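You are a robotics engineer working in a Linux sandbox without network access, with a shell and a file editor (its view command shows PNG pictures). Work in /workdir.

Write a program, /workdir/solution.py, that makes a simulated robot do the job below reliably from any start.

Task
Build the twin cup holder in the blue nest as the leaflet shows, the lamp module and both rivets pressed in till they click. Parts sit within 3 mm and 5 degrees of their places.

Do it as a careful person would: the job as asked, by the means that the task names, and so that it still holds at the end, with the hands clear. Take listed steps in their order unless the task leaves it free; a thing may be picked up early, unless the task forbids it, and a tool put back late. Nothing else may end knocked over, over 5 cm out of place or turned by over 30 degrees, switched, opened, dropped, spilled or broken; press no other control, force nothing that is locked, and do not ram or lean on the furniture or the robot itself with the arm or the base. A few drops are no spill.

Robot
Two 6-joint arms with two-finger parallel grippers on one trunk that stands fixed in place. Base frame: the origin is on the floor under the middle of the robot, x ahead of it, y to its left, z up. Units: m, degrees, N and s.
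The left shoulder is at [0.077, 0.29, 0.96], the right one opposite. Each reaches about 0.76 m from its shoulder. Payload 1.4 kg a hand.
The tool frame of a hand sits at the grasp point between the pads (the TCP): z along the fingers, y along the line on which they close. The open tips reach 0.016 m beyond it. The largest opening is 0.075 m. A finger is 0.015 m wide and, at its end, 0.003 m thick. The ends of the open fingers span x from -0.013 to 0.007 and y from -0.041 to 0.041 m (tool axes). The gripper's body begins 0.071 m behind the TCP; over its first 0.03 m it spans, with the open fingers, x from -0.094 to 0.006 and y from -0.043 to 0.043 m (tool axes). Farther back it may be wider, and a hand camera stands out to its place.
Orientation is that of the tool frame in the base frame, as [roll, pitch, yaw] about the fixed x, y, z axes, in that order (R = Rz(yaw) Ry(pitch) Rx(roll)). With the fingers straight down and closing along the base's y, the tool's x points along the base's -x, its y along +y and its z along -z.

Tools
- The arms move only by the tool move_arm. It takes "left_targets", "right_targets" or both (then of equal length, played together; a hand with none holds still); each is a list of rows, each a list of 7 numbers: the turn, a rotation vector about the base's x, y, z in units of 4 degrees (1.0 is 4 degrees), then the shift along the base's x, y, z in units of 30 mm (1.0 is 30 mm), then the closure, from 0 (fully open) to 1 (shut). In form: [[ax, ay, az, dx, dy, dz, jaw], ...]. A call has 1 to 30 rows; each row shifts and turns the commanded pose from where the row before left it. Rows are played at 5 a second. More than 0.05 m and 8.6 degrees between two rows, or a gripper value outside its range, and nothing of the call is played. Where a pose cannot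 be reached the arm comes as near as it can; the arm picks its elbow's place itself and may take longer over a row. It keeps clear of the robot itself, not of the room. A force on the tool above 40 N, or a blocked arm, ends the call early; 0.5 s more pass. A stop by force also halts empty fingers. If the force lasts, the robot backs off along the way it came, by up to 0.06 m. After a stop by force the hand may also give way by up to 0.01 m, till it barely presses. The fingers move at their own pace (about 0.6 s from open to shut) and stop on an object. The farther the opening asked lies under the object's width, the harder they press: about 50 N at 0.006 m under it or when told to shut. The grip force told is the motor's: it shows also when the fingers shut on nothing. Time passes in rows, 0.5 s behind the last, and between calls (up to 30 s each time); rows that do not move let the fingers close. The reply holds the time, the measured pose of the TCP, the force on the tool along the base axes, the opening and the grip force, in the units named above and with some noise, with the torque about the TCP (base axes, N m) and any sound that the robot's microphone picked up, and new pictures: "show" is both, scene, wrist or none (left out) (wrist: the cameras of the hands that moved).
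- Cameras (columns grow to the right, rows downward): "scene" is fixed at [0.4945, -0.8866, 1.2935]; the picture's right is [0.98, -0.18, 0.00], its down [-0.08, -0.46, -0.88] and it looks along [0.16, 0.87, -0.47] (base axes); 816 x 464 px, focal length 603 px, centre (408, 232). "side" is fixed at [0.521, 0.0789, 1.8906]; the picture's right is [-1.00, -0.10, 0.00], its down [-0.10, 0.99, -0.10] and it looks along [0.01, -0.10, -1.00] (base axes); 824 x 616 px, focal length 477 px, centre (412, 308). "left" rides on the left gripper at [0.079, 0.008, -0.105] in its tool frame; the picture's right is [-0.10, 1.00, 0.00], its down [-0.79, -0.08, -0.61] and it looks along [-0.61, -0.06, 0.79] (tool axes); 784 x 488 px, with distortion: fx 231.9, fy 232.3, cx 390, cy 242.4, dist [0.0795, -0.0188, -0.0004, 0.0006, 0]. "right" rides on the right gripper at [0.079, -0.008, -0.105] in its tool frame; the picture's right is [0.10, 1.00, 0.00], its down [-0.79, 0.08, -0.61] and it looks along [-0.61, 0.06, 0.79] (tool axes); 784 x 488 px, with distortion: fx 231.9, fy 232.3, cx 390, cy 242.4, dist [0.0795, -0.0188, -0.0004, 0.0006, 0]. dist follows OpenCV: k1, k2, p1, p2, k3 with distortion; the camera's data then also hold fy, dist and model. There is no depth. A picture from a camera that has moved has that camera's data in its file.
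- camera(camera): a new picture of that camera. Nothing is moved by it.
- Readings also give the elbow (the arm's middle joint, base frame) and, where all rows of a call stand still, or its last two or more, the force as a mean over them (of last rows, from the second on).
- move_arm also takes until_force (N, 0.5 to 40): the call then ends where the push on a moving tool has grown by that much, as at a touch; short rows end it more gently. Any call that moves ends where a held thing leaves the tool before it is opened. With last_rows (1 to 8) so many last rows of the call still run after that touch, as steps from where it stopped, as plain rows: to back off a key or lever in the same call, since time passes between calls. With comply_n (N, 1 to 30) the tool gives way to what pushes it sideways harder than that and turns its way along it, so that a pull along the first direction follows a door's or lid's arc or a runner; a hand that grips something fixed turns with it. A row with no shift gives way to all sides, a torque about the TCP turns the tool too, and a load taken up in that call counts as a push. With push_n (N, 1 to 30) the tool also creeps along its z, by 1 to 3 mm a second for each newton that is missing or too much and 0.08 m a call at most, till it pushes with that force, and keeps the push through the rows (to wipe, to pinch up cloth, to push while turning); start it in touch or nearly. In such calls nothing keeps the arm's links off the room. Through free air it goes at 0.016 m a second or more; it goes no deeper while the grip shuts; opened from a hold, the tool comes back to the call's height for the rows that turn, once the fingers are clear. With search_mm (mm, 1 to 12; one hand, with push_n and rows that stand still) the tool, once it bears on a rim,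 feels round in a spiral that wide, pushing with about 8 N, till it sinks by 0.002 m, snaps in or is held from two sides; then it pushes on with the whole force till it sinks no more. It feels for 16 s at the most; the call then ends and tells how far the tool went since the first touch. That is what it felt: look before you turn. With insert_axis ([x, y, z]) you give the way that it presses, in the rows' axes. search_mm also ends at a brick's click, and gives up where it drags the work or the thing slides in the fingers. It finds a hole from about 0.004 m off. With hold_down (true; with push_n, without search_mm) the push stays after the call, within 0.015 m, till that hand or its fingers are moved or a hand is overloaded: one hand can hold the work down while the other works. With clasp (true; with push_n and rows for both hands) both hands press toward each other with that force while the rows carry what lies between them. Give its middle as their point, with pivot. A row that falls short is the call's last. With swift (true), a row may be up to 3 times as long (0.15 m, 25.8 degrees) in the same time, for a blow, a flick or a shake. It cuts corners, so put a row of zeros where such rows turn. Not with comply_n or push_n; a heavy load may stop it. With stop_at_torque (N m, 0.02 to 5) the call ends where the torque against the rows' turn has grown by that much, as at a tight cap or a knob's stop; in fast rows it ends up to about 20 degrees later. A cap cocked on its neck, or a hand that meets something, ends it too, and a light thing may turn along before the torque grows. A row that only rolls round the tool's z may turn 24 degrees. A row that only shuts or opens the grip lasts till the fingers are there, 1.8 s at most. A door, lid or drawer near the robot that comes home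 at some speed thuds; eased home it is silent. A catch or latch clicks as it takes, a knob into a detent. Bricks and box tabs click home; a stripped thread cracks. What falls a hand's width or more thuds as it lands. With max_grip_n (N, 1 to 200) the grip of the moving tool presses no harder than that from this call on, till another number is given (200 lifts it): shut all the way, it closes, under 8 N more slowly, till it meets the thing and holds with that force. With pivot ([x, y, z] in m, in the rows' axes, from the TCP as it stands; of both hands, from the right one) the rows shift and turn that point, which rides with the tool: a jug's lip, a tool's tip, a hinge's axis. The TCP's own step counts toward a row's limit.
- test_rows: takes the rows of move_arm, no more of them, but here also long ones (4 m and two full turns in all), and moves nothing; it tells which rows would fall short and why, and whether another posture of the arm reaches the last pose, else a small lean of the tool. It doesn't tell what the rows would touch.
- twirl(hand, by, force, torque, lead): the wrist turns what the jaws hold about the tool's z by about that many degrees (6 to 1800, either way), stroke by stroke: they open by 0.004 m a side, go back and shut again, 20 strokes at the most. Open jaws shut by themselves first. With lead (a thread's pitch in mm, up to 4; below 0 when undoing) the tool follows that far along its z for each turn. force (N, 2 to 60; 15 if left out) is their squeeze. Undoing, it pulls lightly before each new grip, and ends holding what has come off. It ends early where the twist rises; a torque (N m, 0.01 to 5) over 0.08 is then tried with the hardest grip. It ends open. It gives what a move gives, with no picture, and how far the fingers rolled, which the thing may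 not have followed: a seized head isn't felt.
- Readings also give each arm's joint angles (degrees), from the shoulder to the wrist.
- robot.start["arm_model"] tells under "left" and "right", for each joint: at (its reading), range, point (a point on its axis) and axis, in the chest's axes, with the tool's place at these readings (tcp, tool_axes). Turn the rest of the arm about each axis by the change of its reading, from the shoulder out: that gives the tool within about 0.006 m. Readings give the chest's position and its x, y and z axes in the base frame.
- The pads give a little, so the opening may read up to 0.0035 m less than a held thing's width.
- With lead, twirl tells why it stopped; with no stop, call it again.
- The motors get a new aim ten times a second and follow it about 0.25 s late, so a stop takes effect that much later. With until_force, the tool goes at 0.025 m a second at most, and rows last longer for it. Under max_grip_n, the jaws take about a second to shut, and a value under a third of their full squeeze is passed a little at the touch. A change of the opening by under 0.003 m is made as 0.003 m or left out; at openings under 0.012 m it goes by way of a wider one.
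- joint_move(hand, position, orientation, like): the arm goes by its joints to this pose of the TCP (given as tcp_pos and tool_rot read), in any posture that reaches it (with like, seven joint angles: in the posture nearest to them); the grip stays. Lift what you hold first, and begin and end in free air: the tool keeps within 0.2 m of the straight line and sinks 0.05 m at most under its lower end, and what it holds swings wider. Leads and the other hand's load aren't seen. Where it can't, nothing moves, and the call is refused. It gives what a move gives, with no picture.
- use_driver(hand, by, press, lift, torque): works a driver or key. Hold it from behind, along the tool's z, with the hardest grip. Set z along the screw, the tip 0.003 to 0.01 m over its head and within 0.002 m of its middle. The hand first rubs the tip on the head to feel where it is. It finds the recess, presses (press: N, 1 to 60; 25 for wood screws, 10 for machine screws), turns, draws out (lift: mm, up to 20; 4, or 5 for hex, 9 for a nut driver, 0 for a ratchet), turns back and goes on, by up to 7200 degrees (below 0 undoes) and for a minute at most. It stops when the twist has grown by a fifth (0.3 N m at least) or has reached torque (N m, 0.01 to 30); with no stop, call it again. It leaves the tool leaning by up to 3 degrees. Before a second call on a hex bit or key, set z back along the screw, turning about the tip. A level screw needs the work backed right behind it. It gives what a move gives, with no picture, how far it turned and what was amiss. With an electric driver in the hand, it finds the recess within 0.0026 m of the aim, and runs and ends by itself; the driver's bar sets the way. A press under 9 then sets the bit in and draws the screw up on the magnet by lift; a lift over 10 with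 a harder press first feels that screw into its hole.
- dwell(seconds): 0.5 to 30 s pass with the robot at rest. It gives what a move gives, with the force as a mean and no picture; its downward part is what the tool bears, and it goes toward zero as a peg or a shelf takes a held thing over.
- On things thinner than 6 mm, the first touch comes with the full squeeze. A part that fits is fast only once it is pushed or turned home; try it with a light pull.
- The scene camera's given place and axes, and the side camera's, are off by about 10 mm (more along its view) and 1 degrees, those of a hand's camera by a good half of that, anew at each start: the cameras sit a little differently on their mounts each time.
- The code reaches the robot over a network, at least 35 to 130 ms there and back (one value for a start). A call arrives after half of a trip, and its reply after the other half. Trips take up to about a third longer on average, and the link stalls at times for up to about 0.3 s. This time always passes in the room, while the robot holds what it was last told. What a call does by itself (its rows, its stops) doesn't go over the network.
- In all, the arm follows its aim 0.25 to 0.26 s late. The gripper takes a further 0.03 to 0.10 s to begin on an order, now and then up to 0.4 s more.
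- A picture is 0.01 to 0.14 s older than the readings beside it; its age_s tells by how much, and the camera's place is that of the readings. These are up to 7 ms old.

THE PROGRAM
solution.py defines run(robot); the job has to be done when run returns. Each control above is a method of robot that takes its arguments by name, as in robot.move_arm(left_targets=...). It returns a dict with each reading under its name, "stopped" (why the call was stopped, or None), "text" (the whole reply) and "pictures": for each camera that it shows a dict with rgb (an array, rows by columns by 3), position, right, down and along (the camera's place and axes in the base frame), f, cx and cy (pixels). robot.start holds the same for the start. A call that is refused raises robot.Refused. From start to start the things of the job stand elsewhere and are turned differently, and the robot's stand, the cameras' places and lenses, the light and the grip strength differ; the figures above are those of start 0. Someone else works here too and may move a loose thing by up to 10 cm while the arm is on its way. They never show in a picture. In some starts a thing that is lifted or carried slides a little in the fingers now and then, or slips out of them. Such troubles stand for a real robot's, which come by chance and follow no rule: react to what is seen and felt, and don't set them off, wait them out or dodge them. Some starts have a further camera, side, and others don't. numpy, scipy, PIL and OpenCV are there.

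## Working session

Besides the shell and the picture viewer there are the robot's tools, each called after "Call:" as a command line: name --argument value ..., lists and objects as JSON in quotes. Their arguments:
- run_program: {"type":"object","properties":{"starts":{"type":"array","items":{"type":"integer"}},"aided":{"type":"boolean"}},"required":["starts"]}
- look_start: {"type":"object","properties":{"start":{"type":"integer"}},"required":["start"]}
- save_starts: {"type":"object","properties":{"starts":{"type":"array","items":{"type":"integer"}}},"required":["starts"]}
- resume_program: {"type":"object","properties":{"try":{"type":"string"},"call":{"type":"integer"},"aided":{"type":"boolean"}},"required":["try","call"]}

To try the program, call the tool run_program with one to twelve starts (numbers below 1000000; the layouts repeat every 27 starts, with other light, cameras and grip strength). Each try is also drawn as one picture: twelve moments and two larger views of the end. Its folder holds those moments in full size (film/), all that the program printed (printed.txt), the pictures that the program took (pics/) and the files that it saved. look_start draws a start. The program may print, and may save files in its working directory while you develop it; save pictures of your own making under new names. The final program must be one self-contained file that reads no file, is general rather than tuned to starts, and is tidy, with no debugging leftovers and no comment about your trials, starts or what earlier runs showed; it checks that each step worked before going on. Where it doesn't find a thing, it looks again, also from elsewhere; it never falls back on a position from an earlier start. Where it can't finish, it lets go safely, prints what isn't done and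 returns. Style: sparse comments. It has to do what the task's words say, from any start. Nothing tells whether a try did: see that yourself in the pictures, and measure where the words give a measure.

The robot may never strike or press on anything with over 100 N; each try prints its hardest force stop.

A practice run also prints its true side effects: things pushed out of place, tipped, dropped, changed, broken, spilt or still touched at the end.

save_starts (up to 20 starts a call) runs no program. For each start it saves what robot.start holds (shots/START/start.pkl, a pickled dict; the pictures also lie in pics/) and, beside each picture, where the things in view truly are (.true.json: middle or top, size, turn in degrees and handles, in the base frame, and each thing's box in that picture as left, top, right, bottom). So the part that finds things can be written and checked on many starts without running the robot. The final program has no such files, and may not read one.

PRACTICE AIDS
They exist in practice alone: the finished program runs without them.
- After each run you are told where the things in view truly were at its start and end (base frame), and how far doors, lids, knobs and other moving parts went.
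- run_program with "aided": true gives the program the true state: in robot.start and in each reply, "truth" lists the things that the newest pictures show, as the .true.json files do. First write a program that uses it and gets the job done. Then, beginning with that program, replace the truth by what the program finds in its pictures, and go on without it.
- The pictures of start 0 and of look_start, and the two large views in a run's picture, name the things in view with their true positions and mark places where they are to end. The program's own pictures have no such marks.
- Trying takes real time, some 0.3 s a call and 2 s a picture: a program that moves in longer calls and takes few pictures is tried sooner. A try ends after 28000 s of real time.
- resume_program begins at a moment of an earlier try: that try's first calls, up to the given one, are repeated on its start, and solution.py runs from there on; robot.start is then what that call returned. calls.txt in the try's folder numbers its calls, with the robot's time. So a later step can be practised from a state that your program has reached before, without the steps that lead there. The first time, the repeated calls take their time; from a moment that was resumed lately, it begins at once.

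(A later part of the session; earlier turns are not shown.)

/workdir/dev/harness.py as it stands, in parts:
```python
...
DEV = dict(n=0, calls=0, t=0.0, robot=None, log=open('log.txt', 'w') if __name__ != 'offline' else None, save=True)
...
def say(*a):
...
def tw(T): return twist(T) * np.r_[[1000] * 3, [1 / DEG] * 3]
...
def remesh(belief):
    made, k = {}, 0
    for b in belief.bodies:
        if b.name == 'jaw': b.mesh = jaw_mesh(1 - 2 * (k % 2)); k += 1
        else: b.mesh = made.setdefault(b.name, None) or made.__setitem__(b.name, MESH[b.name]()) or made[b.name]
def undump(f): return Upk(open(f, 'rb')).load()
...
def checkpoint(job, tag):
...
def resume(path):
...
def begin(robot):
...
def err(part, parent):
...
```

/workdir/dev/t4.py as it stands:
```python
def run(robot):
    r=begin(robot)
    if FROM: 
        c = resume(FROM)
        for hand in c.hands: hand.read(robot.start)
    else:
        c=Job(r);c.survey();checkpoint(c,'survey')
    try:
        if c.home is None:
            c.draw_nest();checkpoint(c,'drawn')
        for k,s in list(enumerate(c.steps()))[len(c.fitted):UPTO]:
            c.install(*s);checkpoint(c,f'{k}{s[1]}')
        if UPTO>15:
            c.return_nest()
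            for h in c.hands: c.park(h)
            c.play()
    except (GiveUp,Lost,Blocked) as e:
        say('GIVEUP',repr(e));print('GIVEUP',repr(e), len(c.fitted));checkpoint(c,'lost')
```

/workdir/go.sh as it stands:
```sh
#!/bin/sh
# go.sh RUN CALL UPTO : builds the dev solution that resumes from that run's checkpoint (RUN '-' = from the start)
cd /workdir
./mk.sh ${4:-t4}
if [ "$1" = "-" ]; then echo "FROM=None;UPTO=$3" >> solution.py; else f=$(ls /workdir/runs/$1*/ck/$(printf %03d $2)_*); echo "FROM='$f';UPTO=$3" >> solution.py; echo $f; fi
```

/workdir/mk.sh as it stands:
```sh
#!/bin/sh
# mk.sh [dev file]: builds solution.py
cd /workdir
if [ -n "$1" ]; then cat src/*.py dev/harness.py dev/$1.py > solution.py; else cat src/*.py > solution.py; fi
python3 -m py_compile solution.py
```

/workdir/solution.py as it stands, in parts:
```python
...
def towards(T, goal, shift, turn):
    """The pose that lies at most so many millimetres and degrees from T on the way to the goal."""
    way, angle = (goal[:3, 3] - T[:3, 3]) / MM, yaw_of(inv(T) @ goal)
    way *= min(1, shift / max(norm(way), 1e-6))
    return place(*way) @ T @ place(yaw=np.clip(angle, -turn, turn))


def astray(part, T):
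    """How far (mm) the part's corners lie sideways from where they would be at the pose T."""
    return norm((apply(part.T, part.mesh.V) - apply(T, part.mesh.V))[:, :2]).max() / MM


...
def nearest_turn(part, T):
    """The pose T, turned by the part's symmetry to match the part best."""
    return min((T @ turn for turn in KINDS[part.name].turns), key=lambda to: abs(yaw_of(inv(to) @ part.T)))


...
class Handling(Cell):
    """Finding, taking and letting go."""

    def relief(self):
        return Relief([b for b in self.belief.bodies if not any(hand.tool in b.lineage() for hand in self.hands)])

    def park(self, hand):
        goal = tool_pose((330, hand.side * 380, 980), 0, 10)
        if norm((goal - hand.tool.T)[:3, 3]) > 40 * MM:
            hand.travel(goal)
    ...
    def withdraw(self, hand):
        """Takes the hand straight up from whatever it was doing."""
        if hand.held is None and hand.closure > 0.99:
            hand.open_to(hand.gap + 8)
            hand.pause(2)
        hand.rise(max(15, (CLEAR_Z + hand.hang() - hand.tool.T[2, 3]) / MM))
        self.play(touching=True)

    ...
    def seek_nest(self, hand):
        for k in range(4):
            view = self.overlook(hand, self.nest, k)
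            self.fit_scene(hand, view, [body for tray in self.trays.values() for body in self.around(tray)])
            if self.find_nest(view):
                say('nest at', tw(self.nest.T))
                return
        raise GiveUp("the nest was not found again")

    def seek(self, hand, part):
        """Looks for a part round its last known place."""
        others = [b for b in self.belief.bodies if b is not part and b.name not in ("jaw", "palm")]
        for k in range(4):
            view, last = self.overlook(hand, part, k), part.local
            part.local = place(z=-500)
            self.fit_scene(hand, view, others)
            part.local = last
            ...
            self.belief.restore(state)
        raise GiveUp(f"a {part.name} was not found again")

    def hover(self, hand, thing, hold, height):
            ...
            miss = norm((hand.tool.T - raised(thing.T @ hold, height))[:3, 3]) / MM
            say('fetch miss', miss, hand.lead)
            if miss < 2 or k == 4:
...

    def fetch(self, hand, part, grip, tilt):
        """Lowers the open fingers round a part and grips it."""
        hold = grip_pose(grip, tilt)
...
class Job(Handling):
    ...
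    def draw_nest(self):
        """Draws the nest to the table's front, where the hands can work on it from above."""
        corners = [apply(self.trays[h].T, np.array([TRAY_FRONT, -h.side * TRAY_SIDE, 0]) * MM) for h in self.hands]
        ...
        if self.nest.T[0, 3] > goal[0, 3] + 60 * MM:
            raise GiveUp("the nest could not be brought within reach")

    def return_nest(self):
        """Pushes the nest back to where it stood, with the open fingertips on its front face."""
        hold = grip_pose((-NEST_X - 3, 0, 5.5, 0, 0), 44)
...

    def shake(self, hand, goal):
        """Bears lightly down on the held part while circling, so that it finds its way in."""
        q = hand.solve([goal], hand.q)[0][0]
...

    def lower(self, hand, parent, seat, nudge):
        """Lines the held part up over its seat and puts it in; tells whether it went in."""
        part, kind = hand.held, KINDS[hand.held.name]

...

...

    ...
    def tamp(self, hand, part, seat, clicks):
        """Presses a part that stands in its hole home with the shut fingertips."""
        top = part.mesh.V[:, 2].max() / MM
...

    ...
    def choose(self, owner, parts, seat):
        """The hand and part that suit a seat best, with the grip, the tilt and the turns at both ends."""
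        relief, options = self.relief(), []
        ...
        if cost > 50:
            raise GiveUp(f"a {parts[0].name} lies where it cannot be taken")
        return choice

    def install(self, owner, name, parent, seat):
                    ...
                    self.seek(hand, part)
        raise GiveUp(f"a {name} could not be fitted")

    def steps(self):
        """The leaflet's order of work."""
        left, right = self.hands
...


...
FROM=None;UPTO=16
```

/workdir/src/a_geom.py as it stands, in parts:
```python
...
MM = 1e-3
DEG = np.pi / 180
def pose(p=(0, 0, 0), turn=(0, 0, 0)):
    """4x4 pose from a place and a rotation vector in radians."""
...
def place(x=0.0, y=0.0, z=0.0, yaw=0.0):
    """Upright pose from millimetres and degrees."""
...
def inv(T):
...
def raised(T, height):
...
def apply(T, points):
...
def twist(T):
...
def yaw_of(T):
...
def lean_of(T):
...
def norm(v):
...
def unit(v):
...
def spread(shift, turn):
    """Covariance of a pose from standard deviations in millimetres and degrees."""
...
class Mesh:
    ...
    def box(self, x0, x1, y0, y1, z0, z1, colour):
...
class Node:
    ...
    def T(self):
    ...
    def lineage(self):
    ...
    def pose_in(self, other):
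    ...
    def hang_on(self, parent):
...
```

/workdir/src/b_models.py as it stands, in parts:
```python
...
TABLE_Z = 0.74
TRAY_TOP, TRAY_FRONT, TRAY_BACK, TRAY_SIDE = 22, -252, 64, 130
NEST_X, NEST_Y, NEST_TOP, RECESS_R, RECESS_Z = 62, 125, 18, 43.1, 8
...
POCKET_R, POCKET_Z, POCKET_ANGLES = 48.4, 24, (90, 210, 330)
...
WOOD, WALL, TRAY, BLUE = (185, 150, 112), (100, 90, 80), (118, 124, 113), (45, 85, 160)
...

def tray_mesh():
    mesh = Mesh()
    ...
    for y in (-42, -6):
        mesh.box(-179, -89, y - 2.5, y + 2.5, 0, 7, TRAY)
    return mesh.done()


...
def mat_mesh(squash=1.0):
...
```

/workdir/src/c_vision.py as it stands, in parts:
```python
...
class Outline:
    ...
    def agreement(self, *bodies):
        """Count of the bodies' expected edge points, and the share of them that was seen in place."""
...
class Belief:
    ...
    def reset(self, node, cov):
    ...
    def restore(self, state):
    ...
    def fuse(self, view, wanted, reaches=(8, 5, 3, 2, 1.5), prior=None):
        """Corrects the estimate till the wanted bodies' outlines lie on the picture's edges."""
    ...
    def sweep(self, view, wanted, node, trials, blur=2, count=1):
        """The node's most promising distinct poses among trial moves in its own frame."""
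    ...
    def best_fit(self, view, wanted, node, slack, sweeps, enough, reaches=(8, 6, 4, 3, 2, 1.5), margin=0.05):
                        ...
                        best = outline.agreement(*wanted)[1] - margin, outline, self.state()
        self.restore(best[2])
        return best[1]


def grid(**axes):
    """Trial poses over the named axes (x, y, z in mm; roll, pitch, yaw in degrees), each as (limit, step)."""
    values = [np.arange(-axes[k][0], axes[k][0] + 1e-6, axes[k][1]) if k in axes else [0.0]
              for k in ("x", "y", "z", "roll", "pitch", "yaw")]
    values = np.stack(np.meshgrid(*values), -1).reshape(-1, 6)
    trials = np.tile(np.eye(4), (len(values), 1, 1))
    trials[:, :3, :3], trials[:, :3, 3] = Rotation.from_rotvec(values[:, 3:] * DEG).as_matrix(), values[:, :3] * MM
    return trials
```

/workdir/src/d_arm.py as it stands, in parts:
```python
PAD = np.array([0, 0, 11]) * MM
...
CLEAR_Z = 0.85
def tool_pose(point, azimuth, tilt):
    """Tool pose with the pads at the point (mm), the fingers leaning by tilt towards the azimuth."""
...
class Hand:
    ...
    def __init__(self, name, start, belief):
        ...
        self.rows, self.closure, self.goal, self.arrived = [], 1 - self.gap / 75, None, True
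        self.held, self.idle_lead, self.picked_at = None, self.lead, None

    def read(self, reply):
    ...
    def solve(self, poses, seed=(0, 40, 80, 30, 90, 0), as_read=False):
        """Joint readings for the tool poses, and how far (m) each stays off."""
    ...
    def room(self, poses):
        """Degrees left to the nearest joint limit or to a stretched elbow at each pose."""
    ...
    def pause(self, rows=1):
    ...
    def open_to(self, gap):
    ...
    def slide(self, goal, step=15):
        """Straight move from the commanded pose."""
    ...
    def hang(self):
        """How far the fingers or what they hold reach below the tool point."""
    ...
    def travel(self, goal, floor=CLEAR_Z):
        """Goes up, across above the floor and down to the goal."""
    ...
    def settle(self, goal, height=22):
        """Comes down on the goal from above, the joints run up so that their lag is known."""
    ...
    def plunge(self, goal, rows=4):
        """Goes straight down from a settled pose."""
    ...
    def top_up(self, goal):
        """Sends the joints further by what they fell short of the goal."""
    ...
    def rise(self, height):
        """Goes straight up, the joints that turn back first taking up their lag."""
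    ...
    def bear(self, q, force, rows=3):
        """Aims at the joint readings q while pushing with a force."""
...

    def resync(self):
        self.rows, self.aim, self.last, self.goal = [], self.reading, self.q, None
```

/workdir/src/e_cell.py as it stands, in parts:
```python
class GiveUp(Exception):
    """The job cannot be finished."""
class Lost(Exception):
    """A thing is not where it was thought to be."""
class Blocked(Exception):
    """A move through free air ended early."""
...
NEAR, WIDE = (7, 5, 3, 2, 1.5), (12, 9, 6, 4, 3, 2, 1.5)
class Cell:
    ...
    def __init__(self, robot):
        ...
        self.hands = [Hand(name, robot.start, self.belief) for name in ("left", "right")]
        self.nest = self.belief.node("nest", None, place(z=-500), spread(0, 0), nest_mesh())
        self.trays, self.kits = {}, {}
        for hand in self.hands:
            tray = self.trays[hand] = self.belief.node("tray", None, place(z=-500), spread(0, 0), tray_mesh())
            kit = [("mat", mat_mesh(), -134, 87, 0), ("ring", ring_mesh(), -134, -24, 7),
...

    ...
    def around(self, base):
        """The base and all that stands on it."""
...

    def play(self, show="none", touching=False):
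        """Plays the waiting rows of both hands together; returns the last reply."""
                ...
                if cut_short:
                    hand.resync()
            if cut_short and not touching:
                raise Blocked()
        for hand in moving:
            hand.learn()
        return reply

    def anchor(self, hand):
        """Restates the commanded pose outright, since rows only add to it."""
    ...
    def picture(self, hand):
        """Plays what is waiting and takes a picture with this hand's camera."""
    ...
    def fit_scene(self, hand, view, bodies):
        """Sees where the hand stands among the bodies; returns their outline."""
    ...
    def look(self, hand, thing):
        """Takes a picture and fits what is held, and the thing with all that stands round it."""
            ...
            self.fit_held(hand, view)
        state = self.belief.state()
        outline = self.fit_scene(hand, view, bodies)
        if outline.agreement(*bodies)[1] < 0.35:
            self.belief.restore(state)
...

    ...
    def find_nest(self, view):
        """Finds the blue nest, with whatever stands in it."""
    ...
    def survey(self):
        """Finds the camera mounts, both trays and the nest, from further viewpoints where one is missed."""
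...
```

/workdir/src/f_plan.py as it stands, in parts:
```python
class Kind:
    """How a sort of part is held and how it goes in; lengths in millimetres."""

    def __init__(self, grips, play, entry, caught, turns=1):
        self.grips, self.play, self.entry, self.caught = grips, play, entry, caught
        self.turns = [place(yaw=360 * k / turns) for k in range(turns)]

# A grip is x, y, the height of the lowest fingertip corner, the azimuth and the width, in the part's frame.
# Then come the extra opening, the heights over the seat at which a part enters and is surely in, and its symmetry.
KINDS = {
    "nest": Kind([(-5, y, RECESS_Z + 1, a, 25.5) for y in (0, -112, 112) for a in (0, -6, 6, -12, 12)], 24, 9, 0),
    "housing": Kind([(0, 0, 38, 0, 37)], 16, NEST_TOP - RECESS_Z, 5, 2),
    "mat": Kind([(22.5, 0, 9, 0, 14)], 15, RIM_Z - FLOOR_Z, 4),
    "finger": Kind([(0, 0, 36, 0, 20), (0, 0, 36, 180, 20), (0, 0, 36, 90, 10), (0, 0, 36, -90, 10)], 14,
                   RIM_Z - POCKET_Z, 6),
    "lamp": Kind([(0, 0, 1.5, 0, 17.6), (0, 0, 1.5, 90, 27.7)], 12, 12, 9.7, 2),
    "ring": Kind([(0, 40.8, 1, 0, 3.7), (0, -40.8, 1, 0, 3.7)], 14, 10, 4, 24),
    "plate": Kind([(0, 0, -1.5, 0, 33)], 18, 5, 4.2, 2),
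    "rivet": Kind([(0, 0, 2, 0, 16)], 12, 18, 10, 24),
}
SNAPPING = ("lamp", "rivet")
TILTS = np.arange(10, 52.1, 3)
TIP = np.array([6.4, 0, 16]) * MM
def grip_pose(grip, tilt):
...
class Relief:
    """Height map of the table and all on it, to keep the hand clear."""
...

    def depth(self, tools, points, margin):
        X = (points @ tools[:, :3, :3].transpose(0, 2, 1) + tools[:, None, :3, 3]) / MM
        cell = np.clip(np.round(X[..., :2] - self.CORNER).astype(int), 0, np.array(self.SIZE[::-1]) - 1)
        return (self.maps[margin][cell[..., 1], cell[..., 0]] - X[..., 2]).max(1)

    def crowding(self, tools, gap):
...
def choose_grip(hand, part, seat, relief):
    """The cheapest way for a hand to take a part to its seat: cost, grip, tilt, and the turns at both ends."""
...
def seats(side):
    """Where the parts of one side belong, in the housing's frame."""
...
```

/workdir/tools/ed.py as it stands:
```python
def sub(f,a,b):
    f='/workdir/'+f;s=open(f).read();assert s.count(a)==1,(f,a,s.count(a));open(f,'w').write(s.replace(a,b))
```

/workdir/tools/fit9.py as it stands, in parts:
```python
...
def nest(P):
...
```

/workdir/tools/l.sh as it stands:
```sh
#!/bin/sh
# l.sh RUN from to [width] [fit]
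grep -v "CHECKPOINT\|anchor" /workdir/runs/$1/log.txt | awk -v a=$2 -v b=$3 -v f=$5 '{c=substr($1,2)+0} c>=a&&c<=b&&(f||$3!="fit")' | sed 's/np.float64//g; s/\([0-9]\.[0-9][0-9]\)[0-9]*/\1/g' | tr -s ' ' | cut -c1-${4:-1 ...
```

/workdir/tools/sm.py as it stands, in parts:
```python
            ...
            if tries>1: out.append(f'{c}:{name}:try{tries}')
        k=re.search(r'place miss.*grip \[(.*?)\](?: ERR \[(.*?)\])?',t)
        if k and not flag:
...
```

```bash
cd /workdir && mkdir -p old/c6 && cp src/*.py old/c6/ && python3 - <<'E'
exec(open('tools/ed.py').read())
# models
sub('src/b_models.py','''def tray_mesh():''','''def tray_mesh(plate_rails):''')
sub('src/b_models.py','''        mesh.box(-179, -89, y - 2.5, y + 2.5, 0, 7, TRAY)
''','''        mesh.box(-176, -92, y - 2.6, y + 2.6, 0, 7, TRAY)
    for y in (-105.3, 0, 105.3) if plate_rails else ():
        mesh.box(-50, 50, y - 3.6, y + 3.6, 0, 7, TRAY)
''')
sub('src/e_cell.py','''spread(0, 0), tray_mesh())''','''spread(0, 0),
                                                       tray_mesh(hand.side < 0))''')
sub('dev/harness.py','''        else: b.mesh =''','''        elif b.name == 'tray': b.mesh = tray_mesh('tray' in made); made['tray'] = 1
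        else: b.mesh =''')
# vision
sub('src/c_vision.py','''        self.restore(best[2])
        return best[1]

''','''        self.restore(best[2])
        return best[1]

    def likeliest(self, view, body, guesses, cov, reaches=(8, 6, 4, 3, 2, 1.5)):
        """Fits a body from each guess at its pose, the earlier ones favoured; returns the best one's outline."""
        prior, best = self.state(), None
        for guess in guesses:
            self.restore(prior)
            self.reset(body, cov)
            body.local = guess
            outline = self.fuse(view, [body], reaches)
            if best is None or outline.agreement(body)[1] > best[0] + 0.05:
                best = outline.agreement(body)[1], outline, self.state()
        self.restore(best[2])
        return best[1]

''')
# arm
sub('src/d_arm.py','''        self.held, self.idle_lead, self.picked_at = None, self.lead, None
''','''        self.held, self.width, self.idle_lead, self.picked_at = None, 0, self.lead, None
''')
sub('src/d_arm.py','''    def resync(self):''','''    def take(self, part, local):
        """Counts a part as held at this pose in the grip."""
        self.width, self.idle_lead, self.picked_at = self.gap, self.lead, (part.parent, part.local)
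        part.parent, part.local, self.held = self.grip, local, part
        if part.name == "mat":
            part.mesh = mat_mesh((self.gap + 0.3) / 15)

    def release(self, parent):
        """Counts the held part as left where it is."""
        part, self.held, self.lead = self.held, None, self.idle_lead
        part.hang_on(parent)
        if part.name == "mat":
            part.mesh = mat_mesh()
        return part

    def resync(self):''')
# cell
sub('src/e_cell.py','''    def play(self, show''','''    def scenery(self):
        return [body for body in self.belief.bodies if not any(hand.tool in body.lineage() for hand in self.hands)]

    def play(self, show''')
sub('src/e_cell.py','''                    hand.resync()
            if cut_short''','''                    hand.resync()
            for hand in self.hands:
                if hand.held is not None and (hand.gap < hand.width / 2 or "left the tool" in reply["text"]):
                    hand.resync()
                    raise Lost(hand.release(None))
            if cut_short''')
sub('src/e_cell.py','''        state = self.belief.state()
        outline = self.fit_scene(hand, view, bodies)
        if outline''','''        state, before = self.belief.state(), hand.tool.pose_in(thing)
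        outline = self.fit_scene(hand, view, bodies)
        if norm((hand.tool.pose_in(thing) - before)[:3, 3]) > 25 * MM:
            # The rest of the table tells whether it is the hand that is off or the thing.
            say('NOTE jump', tw(inv(before) @ hand.tool.pose_in(thing)))
            self.belief.restore(state)
            hand.arrived = True
            outline = self.fit_scene(hand, view, self.scenery())
        if outline''')
# plan
sub('src/f_plan.py','''    def __init__(self, grips, play, entry, caught, turns=1):
        self.grips, self.play, self.entry, self.caught = grips, play, entry, caught
''','''    def __init__(self, grips, play, entry, caught, turns=1, slack=2):
        self.grips, self.play, self.entry, self.caught, self.slack = grips, play, entry, caught, slack
''')
sub('src/f_plan.py','''# Then come the extra opening, the heights over the seat at which a part enters and is surely in, and its symmetry.''',
'''# Then come the extra opening, the heights over the seat at which a part enters and is surely in, its symmetry,
# and how far off a seated part may seem in a picture.''')
sub('src/f_plan.py','''RIM_Z - POCKET_Z, 6),''','''RIM_Z - POCKET_Z, 27, slack=4),''')
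sub('src/f_plan.py','''Kind([(0, 0, -1.5, 0, 33)], 18''','''Kind([(0, 0, -1.5, 0, 33), (0, 0, 0.5, 0, 33)], 18''')
sub('src/f_plan.py','''    def depth(self, tools, points, margin):
        X = (points @ tools[:, :3, :3].transpose(0, 2, 1) + tools[:, None, :3, 3]) / MM
        cell = np.clip(np.round(X[..., :2] - self.CORNER).astype(int), 0, np.array(self.SIZE[::-1]) - 1)
        return (self.maps[margin][cell[..., 1], cell[..., 0]] - X[..., 2]).max(1)
''','''    def depths(self, poses, points, margin):
        """How far (mm) each point lies under the relief at each pose."""
        X = (points @ poses[:, :3, :3].transpose(0, 2, 1) + poses[:, None, :3, 3]) / MM
        cell = np.clip(np.round(X[..., :2] - self.CORNER).astype(int), 0, np.array(self.SIZE[::-1]) - 1)
        return self.maps[margin][cell[..., 1], cell[..., 0]] - X[..., 2]

    def depth(self, poses, points, margin):
        return self.depths(poses, points, margin).max(1)

    def resting(self, mesh, poses):
        """The level poses, each sunk and tilted till the shape rests lowest on the relief."""
        feet = mesh.V[mesh.V[:, 2] < mesh.V[:, 2].min() + 0.1 * MM]
        feet = np.unique(feet.round(4), axis=0)[::len(feet) // 50 + 1]
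        depths = np.vstack([self.depths(some, feet, 3) for some in np.array_split(poses, 20)]).astype(np.float32)
        leans = grid(roll=(12, 3), pitch=(20, 4))
        lifts = np.array([(depths - np.float32((feet @ lean[2, :3] - feet[:, 2]) / MM)).max(1) for lean in leans])
        poses = poses @ leans[(lifts + 0.02 * np.array([[lean_of(lean)] for lean in leans])).argmin(0)]
        poses[:, 2, 3] += lifts.min(0) * MM
        return poses
''')
E
cat > src/g_job.py <<'E'


def level(T, height):
    return place(*T[:2, 3] / MM, height / MM, yaw_of(T))


def towards(T, goal, shift, turn):
    """The pose that lies at most so many millimetres and degrees from T on the way to the goal."""
    way, angle = (goal[:3, 3] - T[:3, 3]) / MM, yaw_of(inv(T) @ goal)
    way *= min(1, shift / max(norm(way), 1e-6))
    return place(*way) @ T @ place(yaw=np.clip(angle, -turn, turn))


def astray(part, T):
    """How far (mm) the part's corners lie sideways from where they would be at the pose T."""
    return norm((apply(part.T, part.mesh.V) - apply(T, part.mesh.V))[:, :2]).max() / MM


def height_over(part, T):
    return (inv(T) @ part.T)[2, 3] / MM


def nearest_turn(part, T):
    """The pose T, turned by the part's symmetry to match the part best."""
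    return min((T @ turn for turn in KINDS[part.name].turns), key=lambda to: abs(yaw_of(inv(to) @ part.T)))


def sits_at(part, T):
    off, slack = inv(nearest_turn(part, T)) @ part.T, KINDS[part.name].slack
    turned = part.name == "mat" and abs(yaw_of(off)) > 4
    return norm(off[:2, 3]) < 2 * slack * MM and off[2, 3] < slack * MM and lean_of(off) < 2 * slack and not turned


def stands_in(part, T):
    """Whether the part has entered its seat, home or not."""
    return astray(part, nearest_turn(part, T)) < 6 and height_over(part, T) < KINDS[part.name].caught


class Handling(Cell):
    """Finding, taking and letting go."""

    def park(self, hand):
        goal = tool_pose((330, hand.side * 380, 980), 0, 10)
        if norm((goal - hand.tool.T)[:3, 3]) > 40 * MM:
            hand.travel(goal)

    def make_way(self, hand):
        for other in self.hands:
            if other is not hand:
                self.park(other)
        self.anchor(hand)

    def withdraw(self, hand):
        """Takes the hand straight up from whatever it was doing."""
        if hand.held is None and hand.closure > 0.99:
            hand.open_to(hand.gap + 8)
            hand.pause(2)
        hand.rise(max(15, (CLEAR_Z + hand.hang() - hand.tool.T[2, 3]) / MM))
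        self.play(touching=True)

    def overlook(self, hand, T, k):
        """A picture of a place from the k-th viewpoint."""
        x, y, _ = T[:3, 3] / MM
        back, aside, up = ((30, 0, 930), (80, 70, 950), (90, -60, 990), (0, 40, 990))[k]
        point = np.array([np.clip(x - back, 290, 470), hand.side * max(hand.side * y + aside, 20), up])
        views = [tool_pose(point - [shy, 0, 0], np.arctan2(y - point[1], 250) / DEG, tilt)
                 for shy in (0, 30, 60) for tilt in (12, 22, 32)]
        self.make_way(hand)
        if hand.held is None:
            hand.open_to(75)
        hand.travel(views[np.minimum(hand.room(views), 15).argmax()])
        hand.pause(2)
        return self.picture(hand)

    def seek_nest(self, hand):
        for k in range(4):
            view = self.overlook(hand, self.nest.T, k)
            self.fit_scene(hand, view, [body for tray in self.trays.values() for body in self.around(tray)])
            if self.find_nest(view):
                say('nest at', tw(self.nest.T))
                return
        raise GiveUp("the nest was not found again")

    def seek(self, hand, part, seat):
        """Looks for a part in its seat, at its last known place and wherever near it may have come to rest."""
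        part.hang_on(min([self.nest, *self.trays.values()],
                         key=lambda base: norm(apply(base.T, base.mesh.V.mean(0)) - part.T[:3, 3])))
        last, others = part.T, [body for body in self.scenery() if body is not part]
        turn = (30, 6) if len(KINDS[part.name].turns) <= 2 else (0, 1)
        trials = Relief(others).resting(part.mesh, level(last, TABLE_Z) @ grid(x=(120, 4), y=(120, 4), yaw=turn))
        for k in range(4):
            part.local = place(z=-500)
            try:
                view = self.overlook(hand, last, k)
                self.fit_scene(hand, view, others)
            finally:
                part.local = inv(part.parent.T) @ last
            state, guesses = self.belief.state(), [inv(part.parent.T) @ nearest_turn(part, seat), part.local]
            part.local = inv(part.parent.T) @ trials[len(trials) // 2]
            guesses += self.belief.sweep(view, [part], part, inv(part.T) @ trials, 3, 5)
            count, share = self.belief.likeliest(view, part, guesses, spread((5, 5, 3), (3, 3, 6)), WIDE).agreement(part)
            say('NOTE seek', part.name, count, share, tw(inv(last) @ part.T), 'ERR', err(part, self.nest))
            if share > 0.5 and all(norm((part.T - other.T)[:3, 3]) > 12 * MM for other in self.parts(part.name)
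                                   if other is not part):
                return
            self.belief.restore(state)
        raise GiveUp(f"a {part.name} was not found again")

    def hover(self, hand, thing, hold, heights):
        """Brings the tool down to each height over its pose `hold` on the thing, watching the thing."""
        hand.travel(raised(thing.T @ hold, heights[0] + 22))
        for height in heights + heights[-1:] * 3:
            hand.settle(raised(thing.T @ hold, height))
            outline = self.look(hand, thing)
            if outline.agreement(thing)[1] < 0.5 and thing is not self.nest:
                outline = self.belief.likeliest(outline.view, thing, [thing.local], spread((3, 3, 1), (1, 1, 3)))
            count, share = outline.agreement(thing)
            if share < 0.35 and count > 10:
                raise Lost(thing)
            miss = norm((hand.tool.T - raised(thing.T @ hold, heights[-1]))[:3, 3]) / MM
            say('fetch miss', miss, hand.lead)
            if miss < 2:
                return
        if miss > 6:
            raise Blocked()

    def fetch(self, hand, part, grip, tilt):
        """Lowers the open fingers round a part and grips it."""
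        hold, over = grip_pose(grip, tilt), part.mesh.V[:, 2].max() / MM - grip[2] + 4
        self.make_way(hand)
        hand.open_to(grip[4] + KINDS[part.name].play)
        self.hover(hand, part, hold, (over + 32, over))
        hand.plunge(part.T @ hold)
        self.play(touching=True)
        say('at part', tw(inv(part.T @ hold) @ hand.tool.T))
        for _ in range(2):
            if (hand.tool.T - part.T @ hold)[2, 3] > 2.5 * MM:
                hand.top_up(part.T @ hold)
                self.play(touching=True)
                say('topped', tw(inv(part.T @ hold) @ hand.tool.T))
        if (hand.tool.T - part.T @ hold)[2, 3] > 4.5 * MM:
            raise Blocked()
        hand.open_to(0)
        hand.pause(2)
        self.play(touching=True)
        say('gap', hand.gap)
        if abs(hand.gap + 0.7 - grip[4]) > min(3, grip[4] / 2):
            raise Lost(part)
        hand.grip.local, ideal = pose(PAD), inv(hold @ pose(PAD))
        off = twist(part.pose_in(hand.grip) @ inv(ideal)) * [1, 0, 1, 0, 1, 0]
        hand.take(part, pose(off[:3], off[3:]) @ ideal)
        self.belief.reset(part, spread(0, 0))
        self.belief.reset(hand.grip, spread((1, 0.5, 1), (0.7, 2, 0.7)))

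    def let_go(self, hand, parent, play=7):
        part = hand.release(parent)
        self.belief.reset(part, spread(1.5, 2))
        hand.bear(hand.q, np.zeros(3))
        hand.pause()
        hand.open_to(hand.gap + play + 1 + 2 * (part.name in ("mat", "plate")))
        hand.pause(2)
        self.play(touching=True)
        hand.rise(45)


class Fitting(Handling):
    """Putting parts into their seats."""

    def shake(self, hand, goal):
        """Bears lightly down on the held part while circling, so that it finds its way in."""
        q = hand.solve([goal], hand.q)[0][0]
        hand.bear(q, np.array([0, 0, -4]))
        for angle in np.arange(12) * 60 * DEG:
            hand.bear(q, np.array([1.2 * np.cos(angle), 1.2 * np.sin(angle), -4]), 1)
        hand.bear(q, np.array([0, 0, -3]), 1)
        self.play(touching=True)

    def lower(self, hand, parent, seat, nudge):
        """Lines the held part up over its seat and puts it in; tells whether it went in."""
        part, kind = hand.held, KINDS[hand.held.name]

        def over(height):
            return raised(parent.T @ seat @ nudge, height) @ hand.tool.pose_in(part)

        hand.settle(over(kind.entry + 32))
        self.look(hand, parent)
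        for k in range(7):
            hand.settle(over(kind.entry + 5))
            self.look(hand, parent)
            say('place miss', astray(part, parent.T @ seat @ nudge).round(2), tw(inv(parent.T @ seat) @ part.T), hand.lead, 'grip', tw(inv(pose(PAD)) @ hand.grip.local), 'ERR', err(part, parent))
            if astray(part, parent.T @ seat @ nudge) < 0.9 + 0.15 * k:
                break
        if astray(part, parent.T @ seat @ nudge) > 4:
            return False
        hand.plunge(over(-1))
        self.play(touching=True)
        say('plunged', tw(inv(parent.T @ seat) @ part.T))
        if height_over(part, parent.T @ seat) > 1.5 and part.name not in ("ring", "plate"):
            self.shake(hand, over(height_over(part, parent.T @ seat) - 2))
            say('shaken', tw(inv(parent.T @ seat) @ part.T))
        self.look(hand, parent)
        say('seen', tw(inv(parent.T @ seat) @ part.T), 'ERR', err(part, parent))
        return stands_in(part, parent.T @ seat)

    def insert(self, hand, parent, seat):
        """Carries the held part to a seat and tries it there, a little aside if need be; tells whether it went in."""
        hand.rise(30)
        hand.travel(raised(parent.T @ seat, KINDS[hand.held.name].entry + 54) @ hand.tool.pose_in(hand.held))
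        for x, y in ((0, 0), (0, 0), (-1.3, 0), (1.3, 0), (0, 1.3), (0, -1.3)):
            if self.lower(hand, parent, seat, place(x, y)):
                return True
            hand.rise(25)
        return False

    def put_back(self, hand):
        """Sets the held part down where it was taken from."""
        part, (parent, local) = hand.held, hand.picked_at
        say('NOTE put back', part.name)
        if not self.insert(hand, parent, local):
            hand.settle(raised(parent.T @ local, KINDS[part.name].entry + 5) @ hand.tool.pose_in(part))
            self.play(touching=True)
            hand.plunge(parent.T @ local @ hand.tool.pose_in(part))
            self.play(touching=True)
        self.let_go(hand, parent)

    def press(self, hand, goal, forces=(7, 13, 18, 22, 26, 30, 34)):
        """Presses straight down, harder and harder, till there is a click."""
        q, clicks = hand.solve([goal], hand.q)[0][0], self.clicks
        for force in forces:
            hand.bear(q, np.array([0, 0, -force]))
            stopped = self.play(touching=True)["stopped"]
            say('press', force, hand.force, hand.last - hand.q, tw(inv(goal) @ hand.tool.T))
            if stopped or self.clicks > clicks:
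                break
        hand.bear(hand.q, np.array([0, 0, -1]))
        self.play(touching=True)

    def tamp(self, hand, part, seat):
        """Presses a part that stands in its hole home with the shut fingertips."""
        top = part.mesh.V[:, 2].max() / MM
        holds = [inv(part.T) @ pose(part.T[:3, 3]) @ grip_pose((2, 0, top, 0, 0), tilt) for tilt in TILTS]
        hold = holds[np.minimum(hand.room([part.T @ hold for hold in holds]), 10).argmax()]
        say('NOTE tamp', part.name)
        hand.open_to(0)
        self.hover(hand, part, hold, (20, 4))
        hand.plunge(part.T @ hold)
        self.press(hand, nearest_turn(part, seat) @ hold, FORCES if part.name in SNAPPING else FORCES[:2])
        self.belief.reset(part, spread(1.5, 2))
        hand.rise(45)

    def inspect(self, hand, part, seat):
        """Sees where a part that was let go has come to rest."""
        outline = self.look(hand, part.parent)
        if outline.agreement(part)[1] < 0.6 or not sits_at(part, seat):
            guesses = [inv(part.parent.T) @ nearest_turn(part, seat), part.local]
            outline = self.belief.likeliest(outline.view, part, guesses, spread(1, 1.5))
        count, share = outline.agreement(part)
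        say('RESULT', part.name, tw(inv(seat) @ part.T), count, share)
        if share < 0.35 and count > 15:
            raise Lost(part)

    def deliver(self, hand, parent, seat, clicks):
        """Takes the held part to its seat and leaves it there, or else where it came from."""
        part = hand.held
        if not self.insert(hand, parent, seat):
            self.put_back(hand)
            return
        if part.name in SNAPPING and self.clicks == clicks:
            self.press(hand, parent.T @ seat @ hand.tool.pose_in(part), FORCES)
            self.look(hand, parent)
        self.let_go(hand, parent)
        self.inspect(hand, part, parent.T @ seat)

    def choose(self, owner, parts, seat):
        """The hand and part that suit a seat best, with the grip, the tilt and the turns at both ends."""
        relief, options = Relief(self.scenery()), []
        for hand in sorted(self.hands, key=lambda hand: hand is not owner):
            for part in parts:
                if not options or min(option[0] for option in options) > 8:
                    options.append((*choose_grip(hand, part, seat, relief), hand, part))
        cost, *choice = min(options, key=lambda option: option[0])
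        say('INSTALL', parts[0].name, choice[4].name, cost, choice[0], choice[1], yaw_of(choice[2]), yaw_of(choice[3]))
        if cost > 50:
            raise GiveUp(f"a {parts[0].name} lies where it cannot be taken")
        return choice

    def install(self, hand, parts, parent, seat):
        """Fits one of these like parts, going on till it is seen in its seat or has clicked; returns it."""
        name, part, clicks, trouble, tamps = parts[0].name, None, self.clicks, None, 0
        for _ in range(24):
            try:
                if trouble is not None:
                    self.recover(hand, trouble, part, parent.T @ seat)
                    trouble = None
                if hand.held is not None:
                    self.deliver(hand, parent, seat, clicks)
                elif part and (self.clicks > clicks if name in SNAPPING else sits_at(part, parent.T @ seat)):
                    part.hang_on(parent)
                    return part
                elif part and name in TAMPED and stands_in(part, parent.T @ seat):
                    if tamps == 3:
                        break
                    tamps += 1
                    self.tamp(hand, part, parent.T @ seat)
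                    self.inspect(hand, part, parent.T @ seat)
                else:
                    grip, tilt, turn, twirl, hand, part = self.choose(hand, [part] if part else parts, parent.T @ seat)
                    part.local, seat = part.local @ turn, seat @ twirl
                    self.fetch(hand, part, grip, tilt)
            except (Lost, Blocked) as error:
                say('LOST' if error.args else 'BLOCKED', *[thing.name for thing in error.args])
                trouble = trouble if isinstance(trouble, Lost) and isinstance(error, Blocked) else error
        raise GiveUp(f"a {name} could not be fitted")

    def recover(self, hand, trouble, part, seat):
        """Gets the hands clear and looks for whatever went missing."""
        for each in self.hands if isinstance(trouble, Blocked) else [hand]:
            self.withdraw(each)
        if isinstance(trouble, Blocked):
            self.anchor(hand)
        elif trouble.args[0] is part:
            self.seek(hand, part, seat)
        else:
            self.seek_nest(hand)


class Job(Fitting):
    def __init__(self, robot):
        super().__init__(robot)
        self.housing, self.home, self.fitted = self.parts("housing")[0], None, []

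    def drag(self, hand, goal):
        """Slides the gripped nest along the table."""
        hold, force = hand.tool.pose_in(self.nest), 11
        heading = unit((goal - self.nest.T)[:3, 3])
        for _ in range(20):
            here = level(self.nest.T, TABLE_Z)
            way = (goal - here)[:3, 3]
            say('slide', tw(here), force, hand.last - hand.q, tw(inv(here @ hold) @ hand.tool.T), hand.force)
            if way @ heading < 8 * MM:
                break
            target = towards(here, goal, 35, abs(yaw_of(inv(here) @ goal)) * 45 * MM / norm(way)) @ hold
            hand.bear(hand.solve([target], hand.q)[0][0], force * (unit(way) + [0, 0, 0.55]), 5)
            if self.play(touching=True)["stopped"]:
                break
            force = np.clip(force + 0.1 * (target - hand.tool.T)[:3, 3] @ unit(way) / MM, 5, 20)

    def draw_nest(self):
        """Draws the nest to the table's front, where the hands can work on it from above."""
        corners = [apply(self.trays[h].T, np.array([TRAY_FRONT, -h.side * TRAY_SIDE, 0]) * MM) for h in self.hands]
        x, y, _ = np.mean(corners, 0) / MM
        goal, self.home = place(max(440, x + 25), y, TABLE_Z / MM), level(self.nest.T, TABLE_Z)
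        for _ in range(8):
            off = inv(goal) @ self.nest.T
            if off[0, 3] < 20 * MM and abs(off[1, 3]) < 30 * MM and abs(yaw_of(off)) < 8:
                break
            relief = Relief(self.scenery())
            options = [(*choose_grip(hand, self.nest, goal, relief)[:3], hand) for hand in self.hands]
            cost, grip, tilt, hand = min(options, key=lambda option: option[0])
            say('nest', hand.name, cost, grip, tilt, tw(goal))
            if cost > 50:
                break
            try:
                self.fetch(hand, self.nest, grip, tilt)
                # As it slides, the nest turns square to the jaws.
                self.nest.local = self.nest.local @ place(yaw=grip[3])
                self.drag(hand, goal)
                self.let_go(hand, None, 18)
            except (Lost, Blocked) as error:
                say('LOST' if error.args else 'BLOCKED', 'nest')
                self.withdraw(hand)
            self.seek_nest(hand)
        if self.nest.T[0, 3] > goal[0, 3] + 60 * MM:
            raise GiveUp("the nest could not be brought within reach")

    def shove(self, hand, hold, goal):
        """Pushes the nest along with the fingertips at the pose `hold` on it, keeping them at their height."""
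        heading, force = unit((goal - self.nest.T)[:3, 3]), np.array([4.5, 0.0])
        for _ in range(20):
            way, high = (goal - self.nest.T)[:3, 3], (hand.tool.T - self.nest.T @ hold)[2, 3] / MM
            say('shove', tw(self.nest.T), force, high, hand.last - hand.q, hand.force)
            if way @ heading < 8 * MM or high > 5:
                break
            target = towards(self.nest.T, goal, 20, abs(yaw_of(inv(self.nest.T) @ goal)) * 30 * MM / norm(way)) @ hold
            hand.bear(hand.solve([target], hand.q)[0][0], force[0] * unit(way) + [0, 0, force[1]], 4)
            stopped = self.play(touching=True)["stopped"]
            self.nest.local = level(hand.tool.T @ inv(hold), TABLE_Z)
            short = (target - hand.tool.T)[:3, 3] / MM
            force = np.clip(force + [0.08 * short @ unit(way), 0.35 * short[2]], [2, -5], [12, 8])
            if stopped or short @ unit(way) > 17 and force[0] == 12:
                break

    def return_nest(self):
        """Pushes the nest back to where it stood, with the open fingertips on its front face."""
        hold = grip_pose((-NEST_X - 2, 0, 4, 0, 0), 50)
        for _ in range(6):
            if self.home is None or (self.home - self.nest.T)[0, 3] < 25 * MM:
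                break
            hand = max(self.hands, key=lambda hand: hand.room([self.nest.T @ hold, self.home @ hold]).min())
            try:
                self.make_way(hand)
                hand.open_to(75)
                self.hover(hand, self.nest, place(-20) @ hold, (115, 50, 8))
                hand.plunge(self.nest.T @ place(-20) @ hold)
                self.play(touching=True)
                self.shove(hand, hold, self.home @ place(-8))
                hand.bear(hand.solve([self.nest.T @ place(-25, 0, 8) @ hold], hand.q)[0][0], np.zeros(3), 4)
                hand.slide(self.nest.T @ place(-45, 0, 100) @ hold)
                self.play(touching=True)
            except (Lost, Blocked) as error:
                say('LOST' if error.args else 'BLOCKED', 'nest')
                self.withdraw(hand)
            self.seek_nest(hand)

    def steps(self):
        """The leaflet's order of work."""
        left, right = self.hands
        steps = [(left, "housing", self.nest, place(z=RECESS_Z))]
        for name in ("mat", "finger", "lamp", "ring", "plate", "rivet"):
            for hand in [right] if name in ("lamp", "plate") else self.hands:
                steps += [(hand, name, self.housing, seat) for seat in seats(hand.side)[name]]
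        return steps

    def step(self, hand, name, parent, seat):
        parts = [part for part in dict.fromkeys(self.kits[hand] + self.parts(name))
                 if part.name == name and part not in self.fitted]
        self.fitted.append(self.install(hand, parts, parent, seat))
E
python3 - <<'E'
exec(open('/workdir/tools/ed.py').read())
sub('src/g_job.py','def press(self, hand, goal, forces=(7, 13, 18, 22, 26, 30, 34)):','def press(self, hand, goal, forces):')
sub('src/f_plan.py','''SNAPPING = ("lamp", "rivet")
''','''SNAPPING, TAMPED = ("lamp", "rivet"), ("lamp", "rivet", "finger")
FORCES = (7, 13, 18, 22, 26, 30, 34)
''')
sub('dev/t4.py','c.install(*s)','c.step(*s)')
E
cd /workdir; tools/l.sh 023_start23 262 280 190; tools/l.sh 023_start19 228 250 190
```

```text
[263 645s] RESULT rivet [ 1.4 0.19 -0.31 -0.23 -0.27 0.41] 33.79 0.90
[266 655s] fetch miss 25.08 [ 0.23 0.65 0.54 -0.84 0.56 0.59]
[267 661s] fetch miss 2.04 [ 0.34 0.63 0.24 -0.42 0.82 0.76]
[268 664s] fetch miss 1.74 [ 0.3 0.57 0.27 -0.51 0.78 0.71]
[269 666s] slide [453. 83.31 740. 0. 0. 0.46] 8 [-0.52 0.61 -0.68 -0.29 -0.21 -0.41] [-0. -0. 0. -0. 0. -0.] [-3.7 3.4 2.6]
[270 668s] slide [462.15 82.95 740. 0. 0. -1.11] 10.47 [ -3.28 0.47 -4.3 -12.78 4.06 -0.99] [ 0.61 -0.65 2.18 -1.34 2.93 1.38] [-27.1 8.2 12.6]
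[271 669s] slide [464.58 82.24 740. 0. 0. -2.56] 13.58 [ -4.22 0.85 -5.5 -17.05 4.9 -1.31] [-0.54 -0.79 1.45 -1.63 3.68 1.7 ] [-31.6 4.3 11.9]
[272 671s] STOPPED stopped in row 5 (left hand): the force on the tool passed its limit at 40 N (the readings are from after the stop); the commanded pose is now the measured one
[272 671s] TEXT ['stopped in row 5 (left hand): the force on the tool passed its limit at 40 N (the readings are from after the stop); the commanded pose is now the measured one']
[275 677s] nest at [465.13 81.36 740. 0. 0. -2.16]
[277 686s] fetch miss 24.79 [ 0.37 0.65 0.36 -0.56 0.74 0.68]
[278 692s] fetch miss 1.99 [ 0.27 0.55 0.34 -0.52 0.6 0.48]
[279 694s] slide [465.11 81.36 740. 0. 0. -2.15] 8 [-0.21 0.56 -0.84 -0.21 -0.16 -0.22] [-0. -0. 0. -0. 0. -0.] [-3.7 2.9 -0.7]
[280 696s] slide [515.69 81.08 740. 0. 0. -0.65] 6.53 [-0.66 -0.47 -1.64 -7.61 2.51 0.01] [ -9.36 0.4 -11.03 0.62 -3.15 -0.6 ] [-10.1 -0.7 7.3]
[228 586s] place miss 1.58 [-1.49 -0.69 22.63 0.25 0.05 0.05] [ 0.39 1.09 -0.09 -0.08 0.72 0.53] grip [-0.59 0.21 1.07 0.08 -1.2 0.01] ERR [-2.8 0.1 2.6 1. ]
[229 589s] place miss 0.85 [ 0.3 0.72 22.67 -0.08 0.33 -0.04] [ 0.37 0.94 0.18 -0.29 0.76 0.51] grip [-0.76 0.23 1.24 0.1 -1.12 0.01] ERR [-2.6 -0.2 2.5 2. ]
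[230 591s] plunged [ 2.05 0.12 1.4 -0.39 -0.47 0.03]
[231 592s] seen [ 2.25 -0.05 1.48 -0.46 -0.49 0.06] ERR [-3.5 -0.4 2.7 1. ]
[232 594s] press 7 [-5.4 -4.7 4.5] [ 0.09 1.95 1.13 0.42 0.03 -0.08] [-1.38 -0.68 1.92 0.46 -0.29 -0.02]
[233 595s] press 13 [-1.4 -0.1 10.7] [0.12 3.56 2.07 0.49 0.24 0.04] [-1.39 -1.09 3.12 0.54 -0.28 -0.12]
[234 596s] TEXT ['heard: snap']
[234 596s] press 18 [ 0. -0.9 15.9] [0.06 4.92 2.63 0.75 0.4 0.07] [-0.63 -1.21 4.8 0.62 -0.28 -0.22]
[238 603s] RESULT rivet [ 2.14 -0.52 -2.41 -0.48 -0.58 0.2 ] 27.26 0.81
[240 608s] fetch miss 23.49 [ 0.19 0.59 0.39 -0.45 0.54 0.48]
[241 614s] fetch miss 1.26 [ 0.07 0.57 0.47 -0.66 0.41 0.27]
[242 617s] slide [445.95 -63.4 740. 0. 0. -1.1 ] 8 [-0.24 0.7 -0.94 -0.16 -0.11 -0.33] [-0. 0. 0. 0. 0. 0.] [-4. -1.8 1.2]
[243 618s] slide [489.2 -57.3 740. 0. 0. -1.65] 7.21 [-1.42 -0.05 -2.28 -7.38 3.44 -0.68] [-8. -0.67 -9.27 -1.35 -2.26 1.27] [-8.1 -0.9 2.4]
[244 620s] slide [537.78 -55.1 740. 0. 0. -2.41] 5.97 [-1.55 0.35 -2.25 -5.43 1.37 -0.43] [-12.05 -0.6 -14.13 -1.06 -4.16 0.99] [-14.4 -3.7 4.2]
[245 622s] slide [583.7 -51.33 740. 0. 0. -1.41] 5.02 [-1.9 0.7 -1.8 -4.69 0.9 -0.67] [-13.39 -0.53 -15.45 -0.86 -3.92 0.81] [-11.2 -0.4 2.4]
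[248 628s] nest at [567.19 -62.3 740. 0. 0. -1.5 ]
```

```bash
cd /workdir && cat > dev/t6.py <<'E'
def run(robot):
    r=begin(robot)
    if FROM: 
        c = resume(FROM)
        for hand in c.hands: hand.read(robot.start)
    else:
        c=Job(r);c.survey();checkpoint(c,'survey')
    try:
        if c.home is None:
            c.draw_nest();checkpoint(c,'drawn')
        for k,s in [(k,s) for k,s in enumerate(c.steps()) if s[1] in ('housing','plate')][len(c.fitted):]:
            c.step(*s);checkpoint(c,f'{k}{s[1]}')
        c.return_nest()
        for h in c.hands: c.park(h)
        c.play()
    except (GiveUp,Lost,Blocked) as e:
        say('GIVEUP',repr(e));print('GIVEUP',repr(e), len(c.fitted));checkpoint(c,'lost')
E
./go.sh - 0 16 t6 && python3 - <<'E'
exec(open('tools/b2.py').read())
import time
DEV['robot']=None
c=resume(glob.glob('runs/023_start16/ck/193_*')[0])
p=c.parts('plate')[0]
t=time.time();r=Relief([b for b in c.scenery() if b is not p]);tr=r.resting(p.mesh,level(p.T,TABLE_Z)@grid(x=(120,4),y=(120,4),yaw=(30,6)));print(time.time()-t,tr.shape,tw(tr[len(tr)//2]),tw(p.T))
for k in range(0,len(tr),3001): print(tw(tr[k]))
p=c.parts('rivet')[1]
t=time.time();tr=r.resting(p.mesh,level(p.T,TABLE_Z)@grid(x=(120,4),y=(120,4),yaw=(0,1)));print(time.time()-t,tr.shape,tw(tr[len(tr)//2]),tw(p.T))
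hold = grip_pose((-NEST_X - 2, 0, 4, 0, 0), 50)
for h in c.hands:
  print(h.room([raised(place(x,y,740)@place(-20)@hold,z) for x,y,z in ((440,0,0),(440,0,137),(440,80,0),(440,80,137),(440,-80,0),(440,-80,137),(640,0,0))]))
E
```

```text
1.1396815776824951 (40931, 4, 4) [ 707.7  -293.77  766.26   -0.01   -4.     -0.33] [ 707.7  -293.77  769.13   -0.03   -0.02   -0.33]
[ 587.01 -413.07  764.44    9.85    1.52  -30.26]
[ 699.1  -397.72  762.      0.      0.     23.67]
[ 815.19 -382.39  755.19    2.18    8.28   11.65]
[ 687.31 -361.65  765.51    3.     -0.01   -0.33]
[ 803.4  -346.32  756.72    1.29   11.95  -12.29]
[ 675.52 -325.58  769.      0.      0.    -24.33]
[ 787.61 -310.23  761.62    3.79    9.37   29.59]
[ 659.73 -289.49  769.      0.      0.     17.67]
[ 775.82 -274.16  763.56   -0.99   19.98    5.61]
[ 647.94 -253.42  769.      0.      0.     -6.33]
[ 764.03 -238.09  764.25   -1.05   12.38  -18.26]
[ 636.14 -217.35  766.26   -2.93    0.79  -30.32]
[ 748.24 -202.    764.28    0.48   12.45   23.58]
[ 620.35 -181.26  762.94   -2.99   -0.31   11.67]
0.04642987251281738 (3721, 4, 4) [ 573.04 -402.94  789.6   -12.05  -19.97   -0.26] [ 573.04 -402.94  762.14   -0.01   -0.02   -0.26]
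[45.24 45.24 33.05 42.48 42.34 39.53 33.62]
[48.27 48.29 45.37 39.56 33.   42.52 33.8 ]
```

```bash
cd /workdir && python3 - <<'E'
exec(open('/workdir/tools/ed.py').read())
sub('src/f_plan.py','''        feet = mesh.V[mesh.V[:, 2] < mesh.V[:, 2].min() + 0.1 * MM]
        feet = np.unique(feet.round(4), axis=0)[::len(feet) // 50 + 1]
''','''        feet = mesh.V[np.abs(mesh.V[:, 2]) < 0.1 * MM]
        feet = feet[::len(feet) // 90 + 1]
''')
sub('src/f_plan.py','''np.float32((feet @ lean[2, :3] - feet[:, 2]) / MM)''','''np.float32(feet @ lean[2, :3] / MM)''')
E
./go.sh - 0 16 t6 && python3 - <<'E'
exec(open('tools/b2.py').read())
import time
DEV['robot']=None
c=resume(glob.glob('runs/023_start16/ck/193_*')[0])
for n in ('plate','rivet'):
  p=c.parts(n)[-1]
  t=time.time();r=Relief([b for b in c.scenery() if b is not p]);tr=r.resting(p.mesh,level(p.T,TABLE_Z)@grid(x=(120,4),y=(120,4),yaw=(30,6)));print(time.time()-t,tr.shape,tw(tr[len(tr)//2]),tw(p.T))
E
```

```text
1.876126766204834 (40931, 4, 4) [ 707.7  -293.77  769.      0.      0.     -0.33] [ 707.7  -293.77  769.13   -0.03   -0.02   -0.33]
0.8706121444702148 (40931, 4, 4) [ 573.04 -402.94  762.      0.      0.     -0.26] [ 573.04 -402.94  762.14   -0.01   -0.02   -0.26]
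```

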